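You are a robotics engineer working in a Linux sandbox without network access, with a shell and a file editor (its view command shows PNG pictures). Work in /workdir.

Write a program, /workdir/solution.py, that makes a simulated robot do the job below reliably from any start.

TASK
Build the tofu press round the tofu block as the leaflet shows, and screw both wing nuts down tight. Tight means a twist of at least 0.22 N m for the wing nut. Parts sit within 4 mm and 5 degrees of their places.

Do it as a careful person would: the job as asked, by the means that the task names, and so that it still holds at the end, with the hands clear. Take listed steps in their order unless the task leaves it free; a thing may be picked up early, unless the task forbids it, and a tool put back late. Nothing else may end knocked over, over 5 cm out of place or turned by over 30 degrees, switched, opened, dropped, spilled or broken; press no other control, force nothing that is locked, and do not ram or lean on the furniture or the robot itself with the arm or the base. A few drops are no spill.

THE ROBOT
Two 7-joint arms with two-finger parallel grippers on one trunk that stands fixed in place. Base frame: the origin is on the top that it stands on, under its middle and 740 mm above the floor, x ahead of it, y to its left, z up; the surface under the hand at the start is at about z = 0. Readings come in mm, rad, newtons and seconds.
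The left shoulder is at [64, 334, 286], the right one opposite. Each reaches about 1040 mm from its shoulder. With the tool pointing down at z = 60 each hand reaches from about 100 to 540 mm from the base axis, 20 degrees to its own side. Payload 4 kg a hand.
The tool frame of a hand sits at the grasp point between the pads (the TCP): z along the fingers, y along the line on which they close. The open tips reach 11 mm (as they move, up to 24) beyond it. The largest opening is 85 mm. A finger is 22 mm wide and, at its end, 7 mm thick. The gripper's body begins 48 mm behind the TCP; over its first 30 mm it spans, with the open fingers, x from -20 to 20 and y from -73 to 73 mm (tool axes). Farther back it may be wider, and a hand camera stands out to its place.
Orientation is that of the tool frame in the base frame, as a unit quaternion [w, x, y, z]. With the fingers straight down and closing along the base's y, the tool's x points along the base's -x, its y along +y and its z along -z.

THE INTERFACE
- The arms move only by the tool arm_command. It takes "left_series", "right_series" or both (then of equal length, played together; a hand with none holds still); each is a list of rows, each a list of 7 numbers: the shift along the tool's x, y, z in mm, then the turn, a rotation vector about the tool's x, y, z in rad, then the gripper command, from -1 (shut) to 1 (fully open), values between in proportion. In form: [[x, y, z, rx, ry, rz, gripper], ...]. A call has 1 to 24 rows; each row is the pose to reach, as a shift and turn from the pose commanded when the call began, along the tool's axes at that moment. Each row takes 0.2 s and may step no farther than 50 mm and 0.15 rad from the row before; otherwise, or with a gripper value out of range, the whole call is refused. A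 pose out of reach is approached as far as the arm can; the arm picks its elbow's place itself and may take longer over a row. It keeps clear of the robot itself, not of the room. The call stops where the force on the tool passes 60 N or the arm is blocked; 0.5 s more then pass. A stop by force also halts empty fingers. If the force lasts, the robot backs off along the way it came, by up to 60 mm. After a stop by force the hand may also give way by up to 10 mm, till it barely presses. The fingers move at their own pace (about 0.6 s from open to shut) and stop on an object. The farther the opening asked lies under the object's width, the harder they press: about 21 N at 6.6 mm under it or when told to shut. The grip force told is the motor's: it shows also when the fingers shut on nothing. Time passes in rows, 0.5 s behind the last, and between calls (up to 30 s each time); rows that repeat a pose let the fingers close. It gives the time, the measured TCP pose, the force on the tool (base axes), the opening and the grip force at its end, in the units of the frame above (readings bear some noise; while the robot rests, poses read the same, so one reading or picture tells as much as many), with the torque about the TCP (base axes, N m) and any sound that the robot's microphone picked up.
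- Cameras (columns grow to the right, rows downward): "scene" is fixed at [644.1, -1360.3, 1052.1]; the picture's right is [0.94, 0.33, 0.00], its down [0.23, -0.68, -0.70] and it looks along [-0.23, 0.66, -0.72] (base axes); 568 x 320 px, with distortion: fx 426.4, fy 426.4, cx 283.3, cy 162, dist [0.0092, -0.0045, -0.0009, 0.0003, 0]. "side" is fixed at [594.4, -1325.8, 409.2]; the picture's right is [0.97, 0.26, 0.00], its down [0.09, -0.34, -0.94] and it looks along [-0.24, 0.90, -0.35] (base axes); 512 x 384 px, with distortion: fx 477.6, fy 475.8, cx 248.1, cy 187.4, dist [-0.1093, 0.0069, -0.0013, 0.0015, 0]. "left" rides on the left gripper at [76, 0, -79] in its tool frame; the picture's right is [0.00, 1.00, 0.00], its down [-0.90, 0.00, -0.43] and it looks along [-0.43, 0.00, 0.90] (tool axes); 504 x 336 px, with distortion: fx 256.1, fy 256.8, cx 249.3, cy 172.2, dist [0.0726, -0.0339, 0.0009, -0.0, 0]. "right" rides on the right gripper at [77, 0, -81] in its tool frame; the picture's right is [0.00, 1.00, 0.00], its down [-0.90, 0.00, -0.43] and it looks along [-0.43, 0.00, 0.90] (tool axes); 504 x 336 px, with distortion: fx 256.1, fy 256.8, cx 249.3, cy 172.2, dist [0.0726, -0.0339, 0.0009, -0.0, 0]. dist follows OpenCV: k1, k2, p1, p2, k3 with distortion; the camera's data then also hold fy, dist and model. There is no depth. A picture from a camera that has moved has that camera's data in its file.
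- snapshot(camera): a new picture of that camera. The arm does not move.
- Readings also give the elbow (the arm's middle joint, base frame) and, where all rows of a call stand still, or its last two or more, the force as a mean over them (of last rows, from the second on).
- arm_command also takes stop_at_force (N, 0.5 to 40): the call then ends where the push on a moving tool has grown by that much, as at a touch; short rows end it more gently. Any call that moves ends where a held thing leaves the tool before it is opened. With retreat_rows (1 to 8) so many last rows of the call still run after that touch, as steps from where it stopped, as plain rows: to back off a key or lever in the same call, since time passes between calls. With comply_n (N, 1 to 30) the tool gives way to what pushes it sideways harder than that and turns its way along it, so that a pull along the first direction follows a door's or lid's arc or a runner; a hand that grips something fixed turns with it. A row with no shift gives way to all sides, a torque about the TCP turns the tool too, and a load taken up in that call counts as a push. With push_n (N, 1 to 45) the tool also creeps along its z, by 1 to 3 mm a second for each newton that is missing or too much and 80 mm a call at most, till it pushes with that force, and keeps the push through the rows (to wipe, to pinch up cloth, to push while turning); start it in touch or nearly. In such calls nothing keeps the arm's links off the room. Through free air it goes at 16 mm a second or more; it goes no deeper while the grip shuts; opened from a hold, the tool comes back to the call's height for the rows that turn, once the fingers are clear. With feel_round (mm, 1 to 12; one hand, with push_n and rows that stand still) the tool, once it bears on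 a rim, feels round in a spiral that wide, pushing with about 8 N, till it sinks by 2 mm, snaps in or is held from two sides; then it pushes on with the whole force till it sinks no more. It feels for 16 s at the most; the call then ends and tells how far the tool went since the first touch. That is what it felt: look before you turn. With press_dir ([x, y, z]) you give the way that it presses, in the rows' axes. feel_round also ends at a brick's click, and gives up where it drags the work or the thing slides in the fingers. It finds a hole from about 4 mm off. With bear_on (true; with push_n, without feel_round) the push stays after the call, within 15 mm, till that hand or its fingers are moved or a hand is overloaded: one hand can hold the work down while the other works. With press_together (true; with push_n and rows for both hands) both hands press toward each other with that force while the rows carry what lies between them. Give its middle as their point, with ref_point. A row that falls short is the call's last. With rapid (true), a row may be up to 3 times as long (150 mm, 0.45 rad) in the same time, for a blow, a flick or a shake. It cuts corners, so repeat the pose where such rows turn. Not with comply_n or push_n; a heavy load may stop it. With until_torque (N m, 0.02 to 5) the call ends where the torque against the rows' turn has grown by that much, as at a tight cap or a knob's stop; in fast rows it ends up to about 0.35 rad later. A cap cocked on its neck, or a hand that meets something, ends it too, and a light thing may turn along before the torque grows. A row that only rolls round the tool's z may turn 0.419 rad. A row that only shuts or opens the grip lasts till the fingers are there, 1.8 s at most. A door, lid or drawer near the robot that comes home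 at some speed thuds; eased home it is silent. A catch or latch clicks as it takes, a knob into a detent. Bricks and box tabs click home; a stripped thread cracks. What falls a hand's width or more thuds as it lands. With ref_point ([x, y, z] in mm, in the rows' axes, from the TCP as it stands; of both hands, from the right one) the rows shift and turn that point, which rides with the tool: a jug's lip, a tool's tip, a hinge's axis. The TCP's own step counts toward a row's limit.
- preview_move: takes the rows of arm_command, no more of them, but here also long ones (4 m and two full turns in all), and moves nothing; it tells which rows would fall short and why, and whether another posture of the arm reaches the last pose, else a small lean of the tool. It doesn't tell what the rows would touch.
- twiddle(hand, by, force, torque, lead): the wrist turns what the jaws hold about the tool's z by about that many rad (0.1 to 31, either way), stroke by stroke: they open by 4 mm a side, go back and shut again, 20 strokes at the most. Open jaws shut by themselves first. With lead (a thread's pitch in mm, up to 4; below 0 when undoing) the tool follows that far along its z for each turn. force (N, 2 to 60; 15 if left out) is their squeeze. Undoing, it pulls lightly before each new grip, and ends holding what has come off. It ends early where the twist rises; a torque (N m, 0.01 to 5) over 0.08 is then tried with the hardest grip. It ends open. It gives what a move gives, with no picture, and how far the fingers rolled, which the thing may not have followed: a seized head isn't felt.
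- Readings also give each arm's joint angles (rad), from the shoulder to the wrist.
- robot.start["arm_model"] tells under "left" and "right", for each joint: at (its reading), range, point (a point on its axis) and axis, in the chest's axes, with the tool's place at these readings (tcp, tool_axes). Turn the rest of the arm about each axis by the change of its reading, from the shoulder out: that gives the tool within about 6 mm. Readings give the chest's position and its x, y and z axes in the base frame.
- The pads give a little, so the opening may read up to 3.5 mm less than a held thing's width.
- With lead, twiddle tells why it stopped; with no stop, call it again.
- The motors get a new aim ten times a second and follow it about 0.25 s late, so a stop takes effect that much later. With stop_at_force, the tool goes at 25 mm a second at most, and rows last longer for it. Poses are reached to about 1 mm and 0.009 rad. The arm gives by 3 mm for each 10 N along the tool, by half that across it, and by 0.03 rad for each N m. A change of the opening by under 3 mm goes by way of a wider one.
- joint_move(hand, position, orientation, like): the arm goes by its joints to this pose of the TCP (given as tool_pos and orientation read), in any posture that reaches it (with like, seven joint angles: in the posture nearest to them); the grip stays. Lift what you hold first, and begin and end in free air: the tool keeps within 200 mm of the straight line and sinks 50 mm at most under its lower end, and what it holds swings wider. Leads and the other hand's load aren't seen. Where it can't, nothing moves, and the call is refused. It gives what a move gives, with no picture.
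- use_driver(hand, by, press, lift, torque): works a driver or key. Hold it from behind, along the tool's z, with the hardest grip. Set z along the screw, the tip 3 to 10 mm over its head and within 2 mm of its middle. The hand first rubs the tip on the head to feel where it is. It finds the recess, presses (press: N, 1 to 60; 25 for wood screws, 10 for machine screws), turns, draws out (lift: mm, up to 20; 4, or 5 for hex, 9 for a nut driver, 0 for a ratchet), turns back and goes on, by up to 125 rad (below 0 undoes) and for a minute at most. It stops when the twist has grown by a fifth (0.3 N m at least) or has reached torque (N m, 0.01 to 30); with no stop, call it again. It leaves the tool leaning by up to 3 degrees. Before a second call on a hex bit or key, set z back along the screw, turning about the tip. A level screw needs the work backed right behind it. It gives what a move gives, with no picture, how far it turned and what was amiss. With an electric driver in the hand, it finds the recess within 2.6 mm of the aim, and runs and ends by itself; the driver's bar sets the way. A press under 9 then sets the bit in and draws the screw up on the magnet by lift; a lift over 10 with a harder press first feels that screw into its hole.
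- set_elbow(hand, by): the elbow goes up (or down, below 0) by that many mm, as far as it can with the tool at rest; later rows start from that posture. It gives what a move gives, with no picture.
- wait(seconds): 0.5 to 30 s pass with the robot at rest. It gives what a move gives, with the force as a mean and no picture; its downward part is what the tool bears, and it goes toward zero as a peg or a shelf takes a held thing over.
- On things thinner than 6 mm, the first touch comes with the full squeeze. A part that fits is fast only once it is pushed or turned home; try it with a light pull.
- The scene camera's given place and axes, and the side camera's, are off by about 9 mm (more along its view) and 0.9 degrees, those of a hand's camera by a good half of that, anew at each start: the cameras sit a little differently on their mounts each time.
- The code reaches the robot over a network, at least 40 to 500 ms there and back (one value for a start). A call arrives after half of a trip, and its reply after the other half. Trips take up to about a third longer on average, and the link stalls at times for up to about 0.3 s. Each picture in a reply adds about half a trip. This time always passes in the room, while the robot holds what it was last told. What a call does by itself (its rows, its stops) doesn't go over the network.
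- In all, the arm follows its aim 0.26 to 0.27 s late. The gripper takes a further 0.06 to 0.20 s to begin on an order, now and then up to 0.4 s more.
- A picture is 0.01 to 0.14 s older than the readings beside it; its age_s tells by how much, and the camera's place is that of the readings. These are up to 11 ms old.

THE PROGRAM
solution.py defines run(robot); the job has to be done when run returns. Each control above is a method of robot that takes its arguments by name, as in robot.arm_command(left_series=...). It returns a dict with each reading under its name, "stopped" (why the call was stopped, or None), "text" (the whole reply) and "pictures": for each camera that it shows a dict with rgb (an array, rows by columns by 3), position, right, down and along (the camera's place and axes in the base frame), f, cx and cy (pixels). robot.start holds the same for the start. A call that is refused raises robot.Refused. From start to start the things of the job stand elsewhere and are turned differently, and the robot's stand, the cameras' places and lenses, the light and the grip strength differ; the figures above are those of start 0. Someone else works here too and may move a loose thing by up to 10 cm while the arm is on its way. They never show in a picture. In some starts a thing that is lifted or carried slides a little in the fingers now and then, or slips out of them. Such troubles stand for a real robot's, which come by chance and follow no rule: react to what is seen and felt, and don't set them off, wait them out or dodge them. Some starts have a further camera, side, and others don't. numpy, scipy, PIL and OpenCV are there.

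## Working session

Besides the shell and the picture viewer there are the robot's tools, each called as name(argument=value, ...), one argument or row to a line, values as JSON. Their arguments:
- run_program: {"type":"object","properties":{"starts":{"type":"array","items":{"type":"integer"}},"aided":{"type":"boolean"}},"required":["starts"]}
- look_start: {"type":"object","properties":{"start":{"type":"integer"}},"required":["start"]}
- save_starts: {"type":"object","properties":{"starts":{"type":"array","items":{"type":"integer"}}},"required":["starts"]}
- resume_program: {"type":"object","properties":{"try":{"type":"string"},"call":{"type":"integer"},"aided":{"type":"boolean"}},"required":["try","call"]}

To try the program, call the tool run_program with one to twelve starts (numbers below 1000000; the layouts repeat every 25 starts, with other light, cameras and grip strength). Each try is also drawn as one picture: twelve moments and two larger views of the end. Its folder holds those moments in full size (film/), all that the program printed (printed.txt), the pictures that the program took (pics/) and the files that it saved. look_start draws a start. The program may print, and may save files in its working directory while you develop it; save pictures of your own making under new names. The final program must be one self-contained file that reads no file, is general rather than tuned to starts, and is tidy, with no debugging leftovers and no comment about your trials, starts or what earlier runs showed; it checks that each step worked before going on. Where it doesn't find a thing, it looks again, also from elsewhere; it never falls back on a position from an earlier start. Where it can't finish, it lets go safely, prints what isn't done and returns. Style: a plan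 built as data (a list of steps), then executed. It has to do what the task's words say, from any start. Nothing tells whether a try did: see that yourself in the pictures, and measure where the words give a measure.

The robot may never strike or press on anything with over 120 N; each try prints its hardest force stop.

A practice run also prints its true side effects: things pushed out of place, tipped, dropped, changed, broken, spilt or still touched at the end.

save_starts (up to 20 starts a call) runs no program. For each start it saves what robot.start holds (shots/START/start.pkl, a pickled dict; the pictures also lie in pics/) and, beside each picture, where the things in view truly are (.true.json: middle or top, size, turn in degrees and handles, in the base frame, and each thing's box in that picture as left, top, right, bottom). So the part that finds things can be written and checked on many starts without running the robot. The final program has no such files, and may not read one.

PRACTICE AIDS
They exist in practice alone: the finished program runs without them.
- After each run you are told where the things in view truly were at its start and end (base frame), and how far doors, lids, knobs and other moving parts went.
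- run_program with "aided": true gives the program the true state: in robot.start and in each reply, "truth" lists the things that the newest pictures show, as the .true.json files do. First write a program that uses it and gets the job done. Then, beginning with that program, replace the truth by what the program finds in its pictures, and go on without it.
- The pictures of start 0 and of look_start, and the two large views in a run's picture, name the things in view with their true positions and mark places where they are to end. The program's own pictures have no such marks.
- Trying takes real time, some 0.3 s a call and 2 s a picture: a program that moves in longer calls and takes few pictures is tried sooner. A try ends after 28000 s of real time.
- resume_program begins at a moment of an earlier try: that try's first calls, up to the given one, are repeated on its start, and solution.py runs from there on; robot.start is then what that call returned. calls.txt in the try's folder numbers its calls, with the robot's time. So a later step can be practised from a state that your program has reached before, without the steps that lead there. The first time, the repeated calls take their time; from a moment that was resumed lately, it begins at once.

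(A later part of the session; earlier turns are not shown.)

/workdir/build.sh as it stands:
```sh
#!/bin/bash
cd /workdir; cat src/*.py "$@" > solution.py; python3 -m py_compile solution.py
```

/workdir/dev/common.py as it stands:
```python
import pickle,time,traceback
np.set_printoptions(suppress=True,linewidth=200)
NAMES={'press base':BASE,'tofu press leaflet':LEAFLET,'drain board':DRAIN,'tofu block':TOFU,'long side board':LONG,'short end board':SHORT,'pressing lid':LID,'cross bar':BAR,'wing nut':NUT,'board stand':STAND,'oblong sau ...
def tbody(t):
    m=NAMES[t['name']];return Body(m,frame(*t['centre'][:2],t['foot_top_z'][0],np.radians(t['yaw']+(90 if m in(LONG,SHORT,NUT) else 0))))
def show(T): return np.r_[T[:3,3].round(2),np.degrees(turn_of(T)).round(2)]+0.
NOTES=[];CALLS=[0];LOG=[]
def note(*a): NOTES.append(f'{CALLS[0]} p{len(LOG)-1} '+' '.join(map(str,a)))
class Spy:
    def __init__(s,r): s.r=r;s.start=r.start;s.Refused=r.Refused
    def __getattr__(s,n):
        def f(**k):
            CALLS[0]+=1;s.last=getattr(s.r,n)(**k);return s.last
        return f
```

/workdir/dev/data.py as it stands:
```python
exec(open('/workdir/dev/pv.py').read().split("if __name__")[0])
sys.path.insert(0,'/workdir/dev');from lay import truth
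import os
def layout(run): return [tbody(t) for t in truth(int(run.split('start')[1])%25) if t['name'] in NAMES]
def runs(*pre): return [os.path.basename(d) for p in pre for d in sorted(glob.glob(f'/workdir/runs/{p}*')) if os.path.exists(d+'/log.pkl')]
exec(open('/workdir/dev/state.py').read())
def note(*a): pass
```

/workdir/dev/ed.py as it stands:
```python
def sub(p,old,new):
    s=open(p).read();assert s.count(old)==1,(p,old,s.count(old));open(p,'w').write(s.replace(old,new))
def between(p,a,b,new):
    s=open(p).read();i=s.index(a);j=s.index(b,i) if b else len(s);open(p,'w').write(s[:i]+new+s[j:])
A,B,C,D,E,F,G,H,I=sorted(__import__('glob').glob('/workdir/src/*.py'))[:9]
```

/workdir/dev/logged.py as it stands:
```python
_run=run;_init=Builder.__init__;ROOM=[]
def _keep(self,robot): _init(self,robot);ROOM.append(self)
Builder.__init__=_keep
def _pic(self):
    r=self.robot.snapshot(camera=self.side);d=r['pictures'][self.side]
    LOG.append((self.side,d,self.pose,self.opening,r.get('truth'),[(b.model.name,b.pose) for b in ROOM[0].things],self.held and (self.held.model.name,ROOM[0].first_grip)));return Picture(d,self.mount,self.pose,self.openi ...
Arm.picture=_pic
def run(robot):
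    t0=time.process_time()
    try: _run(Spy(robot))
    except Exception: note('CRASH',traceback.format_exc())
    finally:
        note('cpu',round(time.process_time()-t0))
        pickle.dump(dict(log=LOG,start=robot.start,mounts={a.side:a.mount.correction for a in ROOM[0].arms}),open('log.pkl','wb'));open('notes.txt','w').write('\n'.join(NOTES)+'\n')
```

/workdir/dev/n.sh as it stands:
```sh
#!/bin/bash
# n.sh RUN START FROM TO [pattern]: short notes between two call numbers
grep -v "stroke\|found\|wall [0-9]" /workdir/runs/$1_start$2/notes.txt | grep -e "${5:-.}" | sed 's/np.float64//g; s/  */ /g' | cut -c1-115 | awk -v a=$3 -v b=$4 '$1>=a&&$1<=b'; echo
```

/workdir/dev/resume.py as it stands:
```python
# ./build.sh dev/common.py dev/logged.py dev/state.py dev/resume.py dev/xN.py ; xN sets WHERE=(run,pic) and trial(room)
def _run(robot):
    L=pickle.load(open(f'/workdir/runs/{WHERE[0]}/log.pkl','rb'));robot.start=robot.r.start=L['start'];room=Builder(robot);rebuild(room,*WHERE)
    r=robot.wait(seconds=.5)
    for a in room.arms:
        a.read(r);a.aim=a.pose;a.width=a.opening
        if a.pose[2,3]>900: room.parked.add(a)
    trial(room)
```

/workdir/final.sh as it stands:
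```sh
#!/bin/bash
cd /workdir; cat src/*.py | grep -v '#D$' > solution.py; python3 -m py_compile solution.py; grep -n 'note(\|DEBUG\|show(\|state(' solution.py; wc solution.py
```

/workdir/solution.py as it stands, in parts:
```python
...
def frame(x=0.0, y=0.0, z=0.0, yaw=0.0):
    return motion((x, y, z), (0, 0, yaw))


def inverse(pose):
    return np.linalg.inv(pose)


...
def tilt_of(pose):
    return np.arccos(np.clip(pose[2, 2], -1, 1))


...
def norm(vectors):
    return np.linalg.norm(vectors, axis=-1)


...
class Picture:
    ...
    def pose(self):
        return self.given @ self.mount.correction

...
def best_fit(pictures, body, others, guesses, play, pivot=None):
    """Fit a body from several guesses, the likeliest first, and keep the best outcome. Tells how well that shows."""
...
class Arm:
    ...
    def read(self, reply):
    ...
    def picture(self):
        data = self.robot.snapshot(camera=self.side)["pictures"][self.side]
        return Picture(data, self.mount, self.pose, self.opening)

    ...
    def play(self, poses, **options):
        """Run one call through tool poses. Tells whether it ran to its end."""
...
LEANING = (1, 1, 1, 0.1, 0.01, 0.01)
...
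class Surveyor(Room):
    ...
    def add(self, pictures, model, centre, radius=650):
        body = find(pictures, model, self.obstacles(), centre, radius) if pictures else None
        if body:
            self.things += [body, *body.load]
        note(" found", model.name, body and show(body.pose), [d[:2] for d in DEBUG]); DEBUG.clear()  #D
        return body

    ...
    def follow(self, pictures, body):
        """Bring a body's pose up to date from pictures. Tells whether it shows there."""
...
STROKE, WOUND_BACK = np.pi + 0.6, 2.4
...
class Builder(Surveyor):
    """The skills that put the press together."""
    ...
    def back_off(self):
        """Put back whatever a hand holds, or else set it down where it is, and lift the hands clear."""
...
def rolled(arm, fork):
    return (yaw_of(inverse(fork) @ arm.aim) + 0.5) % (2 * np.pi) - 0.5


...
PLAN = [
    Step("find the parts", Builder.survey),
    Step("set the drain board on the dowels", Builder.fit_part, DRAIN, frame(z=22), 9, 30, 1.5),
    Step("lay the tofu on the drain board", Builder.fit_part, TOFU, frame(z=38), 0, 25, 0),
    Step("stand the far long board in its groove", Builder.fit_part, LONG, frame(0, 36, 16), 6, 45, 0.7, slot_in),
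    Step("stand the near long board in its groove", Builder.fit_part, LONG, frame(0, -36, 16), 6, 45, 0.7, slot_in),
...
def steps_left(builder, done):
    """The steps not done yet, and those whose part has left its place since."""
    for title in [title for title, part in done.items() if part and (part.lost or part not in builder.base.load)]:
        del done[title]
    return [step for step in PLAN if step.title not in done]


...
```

```bash
cd /workdir && ./final.sh && awk 'length>120{print FILENAME": "FNR": "length}' solution.py; python3 -m pyflakes solution.py 2>&1 | head; python3 - <<'EOF'
import ast,re,collections
s=open('/workdir/solution.py').read();t=ast.parse(s)
names=set()
for n in ast.walk(t):
    if isinstance(n,(ast.FunctionDef,ast.ClassDef)): names.add(n.name)
    if isinstance(n,ast.Name) and isinstance(n.ctx,ast.Store): names.add(n.id)
    if isinstance(n,ast.Attribute) and isinstance(n.ctx,ast.Store): names.add(n.attr)
    if isinstance(n,ast.arg): names.add(n.arg)
    if isinstance(n,ast.alias): names.add(n.asname or n.name)
c=collections.Counter(re.findall(r'\w+',s))
print([n for n in names if c[n]<2])
for f in ast.walk(t):
    if isinstance(f,ast.FunctionDef):
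        st={n.id for n in ast.walk(f) if isinstance(n,ast.Name) and isinstance(n.ctx,ast.Store)}|{a.arg for a in f.args.args}
        ld={n.id for n in ast.walk(f) if isinstance(n,ast.Name) and isinstance(n.ctx,ast.Load)}
        if st-ld-{'_','self'}: print(f.name,st-ld)
EOF
cat src/c_finding.py | grep -v '#D$'
```

```text
  1984  12693 102212 solution.py
solution.py: 1533: 122
python3.13: No module named pyflakes
['run']
candidates {'score'}
lower_in {'seat'}
# ----------------------------------------------------------------- finding

# The tones of each stuff against the table top, and their spread.
DARK_WOOD = ((0.66, 0.21, -0.45), (0.13, 0.13, 0.5))
PALE_WOOD = ((0.55, 0.31, 0.0), (0.1, 0.09, 0.45))
RED_WOOD = ((0.66, 0.3, -0.35), (0.09, 0.12, 0.6))
ANY_WOOD = ((0.62, 0.27, -0.25), (0.15, 0.17, 0.7))
CURD = ((0.37, 0.07, 0.4), (0.07, 0.05, 0.35))
WHITE = ((0.37, 0.03, 0.2), (0.09, 0.07, 0.5))
GLAZE = ((0.19, -0.1, 0.0), (0.07, 0.055, 0.5))
NOT_TABLE, METAL = "not table", "metal"
CELL = 4.0

Patch = namedtuple("Patch", "stuff z points weight")


def patch(stuff, z, length, width, x=0.0, y=0.0, weight=1.0):
    """A level rectangle that should show a stuff or, with a weight below zero, should not."""
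    axes = [middle + size * np.linspace(-0.5, 0.5, int(size / 2) + 2) for middle, size in ((x, length), (y, width))]
    return [Patch(stuff, z, np.array(list(product(*axes))), weight)]


def border(stuff, z, length, width, weight=-1.0, breadth=8):
    sides = [(length, breadth, 0, width / 2), (breadth, width, length / 2, 0)]
    return [patch(stuff, z, a, b, way * x, way * y, weight / 4)[0] for a, b, x, y in sides for way in (-1, 1)]


LOOKS = {
    BASE: patch(DARK_WOOD, 16, 225, 120) + border(DARK_WOOD, 16, 275, 170),
    STAND: patch(ANY_WOOD, 50, 100, 150, weight=0.5) + border(WHITE, 16, 174, 174, 0.3, 4)
    + border(NOT_TABLE, 16, 168, 168, 0.7) + border(NOT_TABLE, 16, 215, 215, -0.8),
    LEAFLET: [patch(NOT_TABLE, z, 24, 4, way * x, z / 1.97 - 96.5, sign / 4)[0]
              for z, way, (x, sign) in product((45, 130), (-1, 1), ((192, 1), (228, -1)))]
    + patch(WHITE, 45, 60, 20, -8, -74, 0.3) + patch(ANY_WOOD, 45, 105, 20, 102, -74, 0.4)
    + patch(NOT_TABLE, 0, 400, 16, y=-110, weight=-0.4),
    BAR: patch(DARK_WOOD, 12, 222, 20) + border(DARK_WOOD, 12, 262, 60),
    LID: patch(DARK_WOOD, 36, 62, 14, weight=0.5) + border(PALE_WOOD, 10, 96, 46, 0.6, 4)
    + border(ANY_WOOD, 10, 135, 90, -0.9),
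    DRAIN: patch(PALE_WOOD, 12, 98, 47) + border(ANY_WOOD, 12, 135, 85),
    TOFU: patch(CURD, 36, 92, 42) + border(CURD, 36, 130, 80),
    SAUCER: border(GLAZE, 6, 135, 82, 1.5) + border(GLAZE, 6, 175, 125, -0.7),
    NUT: patch(METAL, 9, 12, 12, weight=0.7) + patch(METAL, 15, 2, 8, y=17, weight=0.25)
    + patch(METAL, 15, 2, 8, y=-17, weight=0.25) + border(METAL, 9, 50, 70, -0.8),
}


def likeness(picture, stuff):
    """Per pixel, from 0 to 1, how much it looks like a stuff."""
    if stuff == NOT_TABLE:
        return 1 - picture.tabletop
    if stuff == METAL:
        redder, _, brighter = picture.tones.transpose(2, 0, 1)
        around = cv2.medianBlur(np.clip(64 * brighter + 128, 0, 255).astype(np.uint8), 51) / np.float32(64) - 2
        return np.clip(np.abs(brighter - around) / 0.35 + redder / 0.3 - 0.1, 0, 1) * (redder < 0.48)
    return 1 / (1 + (norm((picture.tones - np.float32(stuff[0])) / np.float32(stuff[1])) / 1.5) ** 4)


def plan_view(pictures, masks, stuff, grid):
    """At each point of a grid, from -0.5 to 0.5, how much the pictures show a stuff there."""
    total, weights = 0, 0.05
    for picture, mask in zip(pictures, masks):
        pixels = picture.project(grid)
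        weight = sample(mask, pixels, cv2.INTER_NEAREST) * (700 / norm(grid - picture.pose[:3, 3])) ** 3
        total, weights = total + weight * (sample(likeness(picture, stuff), pixels) - 0.5), weights + weight
    return np.float32(total / weights)


def grid_round(centre, radius, cell=CELL):
    steps = np.arange(-radius, radius + 1, cell)
    return np.stack(np.meshgrid(centre[0] + steps, centre[1] + steps, 0.0), -1)[:, :, 0]


def candidates(pictures, model, others, centre, radius):
    """Rough poses, best first, at which the pictures show the colours of a model."""
    grid, looks = grid_round(centre, radius), LOOKS[model]
    masks = [picture.unblocked & (sum(picture.covered(body.pose, body.model.boxes, 2) for body in others) == 0)
             for picture in pictures]
    layers = {(stuff, z): plan_view(pictures, masks, stuff, grid + (0, 0, z)) for stuff, z in {p[:2] for p in looks}}
    half = int(max(norm(p.points).max() for p in looks) / CELL) + 1
    yaws = np.arange(0, 2 if model is LEAFLET else 1, 1 / 30) * np.pi
    scores = np.zeros((len(yaws), *grid.shape[:2]), np.float32)
    for (score, yaw), (key, layer) in product(zip(scores, yaws), layers.items()):
        kernel = np.zeros((2 * half + 1, 2 * half + 1), np.float32)
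        for points, weight in (p[2:] for p in looks if p[:2] == key):
            columns, rows = np.rint(points @ frame(yaw=yaw)[:2, :2].T / CELL).astype(int).T + half
            np.add.at(kernel, (rows, columns), weight / len(points))
        score += cv2.filter2D(layer, -1, kernel, borderType=cv2.BORDER_CONSTANT)
    best = scores.max(0)
    enough = max(0.3, 0.7 * best.max())
    while best.max() > enough:
        row, column = np.unravel_index(best.argmax(), best.shape)
        yield best.max(), frame(*grid[row, column], yaws[scores[:, row, column].argmax()])
        best[norm(grid - grid[row, column]) < 30] = 0


def settle(pictures, body, others):
    """Bring a roughly placed body to where its edges show. Tells how well they do."""
    def clarity(picture):
        return len(picture.edges_of(body, others)[0]) / norm(picture.pose[:3, 3] - body.pose[:3, 3])

    known = pictures[0].mount.known
    views = sorted(pictures, key=clarity)[-3 if known else -1:]
    for reach in (25, 15) if body.model is LEAFLET else (10 if known else 25,):
        snap(views, body, others, reach, 0.4 if body.model is NUT else 0.1)
    height = body.pose[2, 3]
    fit(views, [body], others, ON_TABLE if known else UNSURE_VIEW)
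    seen = support(views, body, others)
    if not known:
        body.move(frame(*body.pose[:2, 3], height, yaw_of(body.pose)))
    return seen


def find(pictures, model, others, centre, radius):
    """The body that the pictures show within a radius of a point, or None."""
    found = []
    for (score, pose), _ in zip(candidates(pictures, model, others, centre, radius), range(3)):
        on_saucer = any(other.model is SAUCER and apart(other.pose, pose) < 45 for other in others)
        for quarter in range(4 if model is STAND else 1):
            body = Body(model, pose @ frame(z=4 * on_saucer, yaw=quarter * np.pi / 2))
            if model is STAND:
                body.load = [Body(board, body.pose @ slot) for board, slot in STAND_SLOTS]
            seen = settle(pictures, body, others) if len(model.edges) else 0.9
            if seen > 0.5 and seen + score > (1.55 if model is NUT else 1.3):
                found.append((seen + score, body))
    return max(found, key=lambda entry: entry[0])[1] if found else None


def best_fit(pictures, body, others, guesses, play, pivot=None):
    """Fit a body from several guesses, the likeliest first, and keep the best outcome. Tells how well that shows."""
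    outcomes = []
    for guess in guesses:
        body.move(guess)
        fit(pictures, [body], others, play, pivot, reaches=(5, 3, 2, 1.5))
        outcomes.append((support(pictures, body, others) - 0.03 * bool(outcomes), body.pose))
        if outcomes[-1][0] > 0.95:
            break
    seen, pose = max(outcomes, key=lambda outcome: outcome[0])
    body.move(pose)
    return seen


# ------------------------------------------------------------ fallen parts

STUFFS = {DRAIN: PALE_WOOD, TOFU: CURD, LONG: PALE_WOOD, SHORT: RED_WOOD, LID: ANY_WOOD, BAR: DARK_WOOD,
          NUT_ALL_ROUND: METAL}
HEADINGS = 12           # classes that the edges in a picture are sorted into
ANY_WAY = (8, 8, 8, 0.15, 0.15, 0.15)


@lru_cache(None)
def probes(model):
    """About a model's middle: points within it, samples of its edges, and which of those show from each octant."""
    shuffled, middle = np.random.default_rng(0).permutation, np.array([0, 0, model.height / 2, 0, 0, 0])
    inner, edges = shuffled(skin(model.boxes + np.repeat((1.5, -1.5), 3), 6.0))[:40, :3], shuffled(model.edges)[:120]
    unseen = [hidden(edges[:, :3], eye, np.eye(4), model.boxes, -0.45) for eye in product((-1e4, 1e4), repeat=3)]
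    return inner - middle[:3], edges - middle, ~np.array(unseen)


class Clues:
    """The colours and edges in a picture that the known bodies do not account for."""

    def __init__(self, picture, model, others):
        self.picture, self.model, self.eye = picture, model, picture.pose[:3, 3]
        ends, shape = apply(picture.pose, 1500 * picture.rays()), picture.rgb.shape[:2]
        self.depth, owner, known = 1500.0 * picture.unblocked, np.full(shape, -1), np.zeros(shape, np.uint8)
        for index, body in enumerate(others):
            area = np.nonzero(picture.covered(body.pose, body.model.boxes, 3) | (body.model is TABLE))
            depth = np.full(shape, np.inf)
            depth[area] = 1500 * (1 - last_hit(ends[area], self.eye, body.pose, body.model.boxes))
            owner[depth < self.depth], self.depth = index, np.minimum(depth, self.depth)
            _, pixels, normals, _ = picture.edges_of(body, others)
            dashes = pixels[:, None] + 0.5 + normals[:, None, ::-1] * ((2, -2), (-2, 2))
            cv2.polylines(known, list(np.int32(dashes)), False, 1, 2)
        alike, usual = likeness(picture, STUFFS[model]), np.zeros(shape, np.float32)
        for index in np.unique(owner):
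            usual[owner == index] = 1 if others[index].model is LEAFLET else np.median(alike[owner == index])
        self.colour = np.minimum(2 * alike - 1, np.maximum(1 - 2 * cv2.dilate(usual, np.ones((5, 5))), 0))
        light = cv2.GaussianBlur(np.log(picture.rgb + 15), (0, 0), 0.8)
        slopes = np.array([cv2.Sobel(light, cv2.CV_32F, *order, scale=100) for order in ((1, 0), (0, 1))])
        slopes = np.take_along_axis(slopes, np.hypot(*slopes).argmax(2)[None, ..., None], 3)[..., 0]
        blank = (cv2.Canny(*np.int16(slopes), 14, 30, L2gradient=True) == 0) | (known > 0)
        askew = (wrap(np.arctan2(slopes[0], -slopes[1]) - k * np.pi / HEADINGS, np.pi) for k in range(HEADINGS))
        self.gaps = np.array([cv2.distanceTransform(np.uint8(blank | (abs(angle) > 0.3)), cv2.DIST_L2, 3)
                              for angle in askew])

    def spot(self, places, turns, points):
        """For points of a part at many poses: their pixels, their rows and columns, and whether they show."""
        points = points @ turns.transpose(0, 2, 1) + places[:, None]
        pixels = self.picture.project(points)
        cell = tuple(np.clip(pixels[..., 1 - axis] + 0.5, 0, size - 1).astype(np.intp)
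                     for axis, size in enumerate(self.depth.shape))
        return pixels, cell, norm(points - self.eye) < self.depth[cell] + 4

    def merit(self, places, turns, slack, stride=1):
        """How well a part at each of many poses would account for the clues, its edges within `slack` pixels."""
        inner, edges, showing = probes(self.model)
        _, cell, seen = self.spot(places, turns, inner[::stride])
        colour = (self.colour[cell] * seen).mean(1)
        pixels, cell, seen = self.spot(places, turns, edges[::stride, :3])
        along = self.spot(places, turns, edges[::stride, :3] + edges[::stride, 3:])[0] - pixels
        heading = np.rint(np.arctan2(along[..., 1], along[..., 0]) * HEADINGS / np.pi).astype(np.intp) % HEADINGS
        octant = (np.einsum("ni,nij->nj", self.eye - places, turns) > 0) @ (4, 2, 1)
        nearness = 1 / (1 + (self.gaps[(heading, *cell)] / slack) ** 2)
        return 0.35 * colour + ((nearness - 0.2) * seen * showing[octant, ::stride]).mean(1)


def scatter(dice, model, others, centre, radius):
    """Random middles and orientations of a part that has come to rest within a radius of a point."""
    count = 700 * radius
    quarters = np.column_stack([4 * dice.random(count), dice.choice((-1, 0, 1), count, p=(0.04, 0.92, 0.04)),
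                                dice.choice((0, 0, 1, 2, 3), count)])
    askew = dice.normal(0, (0, 0.25, 0.4), (count, 3)) * (dice.random((count, 3)) < (0, 0.25, 0.5))
    turns = Rotation.from_euler("ZXY" if model is NUT_ALL_ROUND else "ZYX", quarters * np.pi / 2 + askew).as_matrix()
    way = radius * dice.random(count) ** 0.8 * np.exp(2j * np.pi * dice.random(count))
    places = np.column_stack([centre[0] + way.real, centre[1] + way.imag, np.zeros(count)])
    inner, edges, _ = probes(model)
    feet = places + np.einsum("nij,nj->ni", turns, dice.choice(inner, count))
    ground = np.max([tops(feet, body.pose, body.model.boxes) for body in others if not body.model.tall], 0)
    places[:, 2] = ground - (turns[:, 2] @ edges[:, :3].T).min(1)
    return places, turns


def jostle(dice, model, hints, count=4000):
    """Random middles and orientations of a part that lies at one of some poses, or rests a little above it."""
    poses, spread = dice.choice(hints, count), dice.random((count, 1))
    shifts, swings = spread * dice.normal((0, 0, 20), (5, 5, 12), (count, 3)), spread * dice.normal(0, 0.15, (count, 3))
    turns = poses[:, :3, :3] @ Rotation.from_rotvec(swings).as_matrix()
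    return poses[:, :3] @ (0, 0, model.height / 2, 1) + shifts, turns


def find_fallen(pictures, model, others, centre, radius, hints):
    """The pose at which the pictures show a part, however it lies, round a point or near a hinted pose; or None."""
    def merits_of(places, turns):
        batches = (slice(start, start + 400) for start in range(0, len(places), 400))
        return np.hstack([np.mean([clue.merit(places[batch], turns[batch], slack, stride) for clue in clues], 0)
                          for batch in batches])

    dice, model = np.random.default_rng(0), NUT_ALL_ROUND if model is NUT else model
    clues = [Clues(picture, model, others) for picture in pictures]
    places, turns = map(np.concatenate, zip(scatter(dice, model, others, centre, radius), jostle(dice, model, hints)))
    size = model.bounds[3:] - model.bounds[:3]
    levers = np.sqrt(size @ size - size ** 2) / 2.4
    for keep, slack, stride in ((2500, 7, 4), (500, 5, 3), (100, 3, 1), (30, 1.5, 1)):
        merits, tally, best = merits_of(places, turns), Counter(), []
        kinds = np.rint(np.column_stack([places / min(25, norm(size) / 5), 0.9 * turns[:, :, 2]])) @ dice.random(6)
        for index in np.argsort(-merits):
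            tally[kinds[index]] += 1
            if len(best) < keep and tally[kinds[index]] <= 1 + keep // 120:
                best.append(index)
        places, turns, merits = places[best], turns[best], merits[best]
        for _ in range(int(1000 / keep ** 0.5)):
            steps = dice.standard_t(2, (2, len(best), 3)) * (dice.random((2, len(best), 3)) < 0.4) * 0.8 * slack
            swings, hinges = Rotation.from_rotvec(steps[1] / levers), dice.choice(probes(model)[1], len(best))[:, :3]
            flips = np.where(dice.random((len(best), 1, 1)) < 0.12, (1, -1, -1), 1)
            shifts = np.einsum("nij,nj->ni", turns, steps[0] + hinges - swings.apply(hinges))
            tried = places + shifts, turns @ swings.as_matrix() * flips
            gained = merits_of(*tried)
            better = gained > merits
            places[better], turns[better], merits[better] = tried[0][better], tried[1][better], gained[better]
    found, middle = [], frame(z=model.height / 2)
    for pose in hints + [motion(places[k], turn_of(turns[k])) @ inverse(middle) for k in np.argsort(-merits)[:10]]:
        body = Body(model, pose)
        fit(pictures, [body], others, ANY_WAY, middle, reaches=(4, 3, 2, 1.5))
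        merit, seen = merits_of(body.middle()[None], body.pose[None, :3, :3])[0], support(pictures, body, others)
        found.append((2 * merit + seen, seen, body.pose))
    score, seen, pose = max(found, key=lambda entry: entry[0])
    return pose if score > 1.15 and seen > 0.66 else None
```

```bash
cd /workdir && sed -n 1533p solution.py; cat > /tmp/e.py <<'EOF'
exec(open('/workdir/dev/ed.py').read())
between(G,"        leans = plain < 0.8 and best_fit(","    def follow(self",'''        if plain < 0.8 and best_fit(pictures, board, others, guesses, LEANING) > plain and tilt_of(board.pose) > 0.12:
            note("NOTE wall leans", show(inverse(upright) @ board.pose))  #D
            return True
        board.pose = upright
        return False

''')
EOF
python3 /tmp/e.py; cat > dev/x7.py <<'EOF'
# finish the job, then measure at what twist each nut moves again
WHERE=('029_start330',121)
def trial(room):
    global drive
    done={s.title:None for s in PLAN[:9]};failures=Counter()
    while (left:=steps_left(room,done)) and failures[left[0].title]<5:
        step=left[0];note(step.title)
        try: done[step.title]=step.skill(room,step)
        except Trouble as t:
            note('TROUBLE',t);failures[step.title]+=1;room.back_off()
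    room.robot.wait(seconds=20)
    def drive(arm,fork):
        def yaw():
            arm.picture();T=[t for t in LOG[-1][4] if t['name']=='wing nut'];return min(T,key=lambda t:norm(arm.pose[:3,3]-t['centre']))['yaw']
        out=[(0,yaw())]
        while rolled(arm,fork)<STROKE+.8 and arm.moment[2]<.04: arm.play([arm.aim@frame(yaw=.04)]*2)
        while rolled(arm,fork)<STROKE+1.2 and arm.moment[2]<.62:
            arm.play([arm.aim@frame(yaw=.04)]*3);m=arm.moment[2]
            if m>.08: out.append((round(float(m),2),yaw()))
        note('NOTE retest',out);return True
    for s in PLAN:
        if s.skill is Builder.screw_down: s.skill(room,s)
EOF
./build.sh dev/common.py dev/logged.py dev/state.py dev/resume.py dev/x7.py
```

```text
        leans = plain < 0.8 and best_fit(pictures, board, others, guesses, LEANING) > plain and tilt_of(board.pose) > 0.12
```

resume_program(
  try="029_start330",
  call=606,
  aided=true,
)

```text
start 330: the program ran to its end; ended at 2722 s after 507 calls; force stops 0; side effects: none; picture: runs/035_start330/film.png
truly, at the start (base frame, mm): drain board middle [349.0, 323.0, 8.0], turned 21.0 degrees; tofu block middle [280.0, -441.0, 22.0], turned -7.0 degrees; long side board middle [337.0, -242.0, 43.0], turned -4.0 degrees; long side board middle [385.0, -245.0, 43.0], turned -4.0 degrees; short end board middle [241.0, -236.0, 40.0], turned -4.0 degrees; short end board middle [289.0, -239.0, 40.0], turned -4.0 degrees; pressing lid middle [246.0, -17.0, 20.0], turned -93.0 degrees; cross bar middle [117.0, 85.0, 8.0], turned 179.0 degrees; wing nut middle [128.0, -78.0, 11.0], turned 153.0 degrees; wing nut middle [489.0, -28.0, 11.0], turned 112.0 degrees; board stand middle [313.0, -240.0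, 8.0], turned -94.0 degrees; tofu press leaflet middle [632.0, -27.0, 133.0], turned -86.0 degrees; press base middle [370.0, 0.0, 71.0], turned -90.0 degrees; oblong saucer middle [280.0, -441.0, 5.0], turned -4.0 degrees
truly, at the end (base frame, mm): long side board middle [333.0, 0.0, 53.0], turned 0.0 degrees; long side board middle [406.0, 0.0, 53.0], turned 0.0 degrees; short end board middle [369.0, -61.0, 56.0], turned 90.0 degrees; short end board middle [370.0, 61.0, 56.0], turned -90.0 degrees; pressing lid middle [368.0, 0.0, 94.0], turned -90.0 degrees; cross bar middle [370.0, 0.0, 122.0], turned 90.0 degrees; wing nut middle [369.0, -99.0, 140.0], turned 148.0 degrees; wing nut middle [370.0, 99.0, 140.0], turned 19.0 degrees; press base middle [370.0, 0.0, 71.0], turned -90.0 degrees; tofu press leaflet middle [632.0, -27.0, 133.0], turned -86.0 degrees; board stand middle [312.0, -240.0, 8.0], turned -94.0 degrees
```

```bash
cd /workdir && grep 'retest\|twists\|TROUBLE\|CRASH' runs/035_start330/notes.txt | sed 's/np.float64//g'
```

```text
48 p12 TROUBLE the wing nut does not show under the hand
108 p28 TROUBLE the wing nut slipped out of the fingers
231 p41   twists [(0.0), (0.0), (0.03), (0.19), (0.25), (0.31), (0.27), (0.39), (0.41)] [-0.1  0.2  0.2] 24.3
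246 p43 TROUBLE the wing nut had to be drawn into the open first
275 p52 TROUBLE the wing nut slipped out of the fingers
300 p59 TROUBLE the wing nut had to be drawn into the open first
416 p72   twists [(-0.03), (0.07), (0.16), (0.21), (0.26), (0.28), (0.33), (0.39), (0.47)] [ 0.6 -0.3  0.6] 24.9
460 p80 NOTE retest [(0, 154.0), (0.16, 154.0), (0.36, 154.0), (0.49, 152.0), (0.54, 150.0), (0.65, 148.0)]
503 p91 NOTE retest [(0, 30.0), (0.09, 30.0), (0.22, 30.0), (0.42, 29.0), (0.49, 27.0), (0.53, 25.0), (0.54, 23.0), (0.59, 21.0), (0.65, 19.0)]
```

```bash
cd /workdir && dev/n.sh 035 330 0 345 | cut -c1-150 | grep -v follow
```

```text
1 p-1 put the first wing nut on its rod
5 p0 recognise wing nut False []
5 p0 grasp right 5.3 179 46
10 p1 near 0.77
12 p1 shut 45.9 [-0.7 0.4 0.4]
13 p2 near 0.79
21 p4 slip [0.06 0.93 0.08 0.03 0.03 0. ] 0.74 0.76 45.9
24 p4 peck [-0.03 0.17 -0.26 0.13 -0.13 -0.04] [0.2 0.2 0.3] the force
34 p7 NOTE fallen wing nut [ 469.72 -180. 20.71] 177 2.0 0.82
40 p10 NOTE fallen wing nut [ 469.77 -179.82 21.01] 179 1.96 0.83
43 p11 recognise wing nut False []
43 p11 grasp right 1.6 157L 46
48 p12 near 0.6
48 p12 TROUBLE the wing nut does not show under the hand
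49 p12 put the first wing nut on its rod
53 p13 recognise wing nut False []
53 p13 grasp right 2.9 157L 46
58 p14 near 0.71
60 p14 shut 46.1 [-0.1 -1. 2.1]
61 p15 near 0.76
69 p17 slip [ 0.18 -0.68 -0.29 0. 0.04 0. ] 0.78 0.82 46.1
72 p17 peck [-0.68 -0.04 -0.73 0.15 -0.08 0.25] [-0.7 -0.3 0.5] the force
82 p20 NOTE fallen wing nut [ 453.36 -178.47 9.57] 99 2.33 0.96
88 p23 NOTE fallen wing nut [ 453.42 -178. 9.47] 98 2.27 0.92
91 p24 recognise wing nut False []
91 p24 grasp right 3.8 76L 46
96 p25 near 0.87
98 p25 shut 45.6 [0.7 0.2 2.3]
99 p26 near 0.88
107 p28 slip [-0.21 -0.34 -0.71 -0.03 0.01 0.01] 0.78 0.8 45.6
108 p28 !! stopped in row 10 (right hand): the held thing left the tool; the commanded pose is now the measured one
108 p28 TROUBLE the wing nut slipped out of the fingers
109 p28 put the first wing nut on its rod
117 p31 NOTE fallen wing nut [ 505.01 -239.17 9.04] 99 2.3 0.95
125 p34 NOTE fallen wing nut [ 504.48 -239.14 9.54] 99 2.22 0.92
128 p35 recognise wing nut [ 0.12 -0.04 0. 0. 0. -0.45] [(0.92, 0.94)]
128 p35 grasp right 2.9 30 46
133 p36 near 0.97
135 p36 shut 46.0 [-0.2 -0.4 0. ]
136 p37 near 0.81
143 p39 slip [-0.22 -0.44 0.48 0. 0.02 0.01] 0.83 0.83 46.0
147 p39 peck [ 0.06 0.04 0.39 0.08 0.1 -0.02] [ 0.4 1.3 -0.4] : the forc
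151 p40 set [-0.32 -0.39 0.13] 0.96
151 p40 screw the first wing nut down tight
153 p41 fork right 0.0 3.0364609127221165
231 p41 twists [(0.0), (0.0), (0.03), (0.19), (0.25), (0.31), (0.27), (0.39), (0.41)] [-0.1 0.2 0.2] 24.3
231 p41 tight after 13 [-0.01 -0.02 0.41]
235 p42 set [0.17 0.53 2.39] 0.98
235 p42 put the second wing nut on its rod
239 p43 recognise wing nut False []
239 p43 NOTE drag right [ 508.94 -229.77 39.18 86.91 157.63 0. ] [-35.25006162 35.46030394 0. ]
246 p43 TROUBLE the wing nut had to be drawn into the open first
247 p43 put the second wing nut on its rod
255 p46 NOTE fallen wing nut [ 471.19 -205.68 10.25] 102 2.32 0.92
261 p49 NOTE fallen wing nut [ 471.19 -205.53 9.29] 99 2.25 0.93
264 p50 recognise wing nut False []
264 p50 grasp right 7.8 69L 46
269 p51 near 0.83
271 p51 shut 45.7 [ 0.6 0.2 -0.1]
272 p52 near 0.88
275 p52 !! stopped (right hand): the held thing left the tool; the commanded pose is now the measured one [] [-0.4 
275 p52 TROUBLE the wing nut slipped out of the fingers
276 p52 put the second wing nut on its rod
283 p55 NOTE fallen wing nut [ 416.59 -144.65 9.66] 101 2.16 0.89
290 p58 NOTE fallen wing nut [ 416.87 -144.86 9.93] 99 1.84 0.93
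293 p59 recognise wing nut False []
293 p59 NOTE drag right [ 417.88 -139.04 40.53 -168.22 -10.72 1.08] [ 56.48885362 -56.64811926 0. ]
300 p59 TROUBLE the wing nut had to be drawn into the open first
301 p59 put the second wing nut on its rod
309 p62 NOTE fallen wing nut [ 426.75 -154.69 -0.82] 2 1.87 0.88
315 p65 NOTE fallen wing nut [ 426.86 -154.82 -0.83] 3 2.04 0.91
318 p66 recognise wing nut [-0.26 -0.15 0.69 0. 0. -0.26] [(0.76, 0.98), (0.64, 0.51), (0.64, 0.62)]
318 p66 grasp right 9.2 15 18
323 p67 near 0.98
325 p67 shut 15.7 [ 0.5 -0.2 1. ]
326 p68 near 0.71
333 p70 slip [-0.47 0.5 -1.86 0.76 -0.35 0. ] 0.42 0.85 15.1
337 p70 peck [-0.29 -0.04 0.16 -0.03 0.18 -0.13] [ 0. -0.4 0.4] : the forc
341 p71 set [-0.43 0.16 -5.25] 0.94
341 p71 screw the second wing nut down tight
343 p72 fork right 0.0 2.388483442464418
```

```bash
cd /workdir && cp -r src dev/src_v9 && ./build.sh dev/common.py dev/logged.py && OMP_NUM_THREADS=1 timeout 200 python3 dev/fake.py 0 4 2>&1 | cut -c1-200
```

```text
0 ok r0 r7 r0 r0 r15 r15 l15 l22 r7 l0 15s 
1 ok r7 r7 r0 r0 r15 r15 l0 l22 r7 l0 15s 
2 ok r7 r7 r0 r0 r15 r37 l0 l0 l0 r0 16s 
3 ok r7 r7 r0 r0 r15 r15 r15 l15 r0 l22 18s 
```

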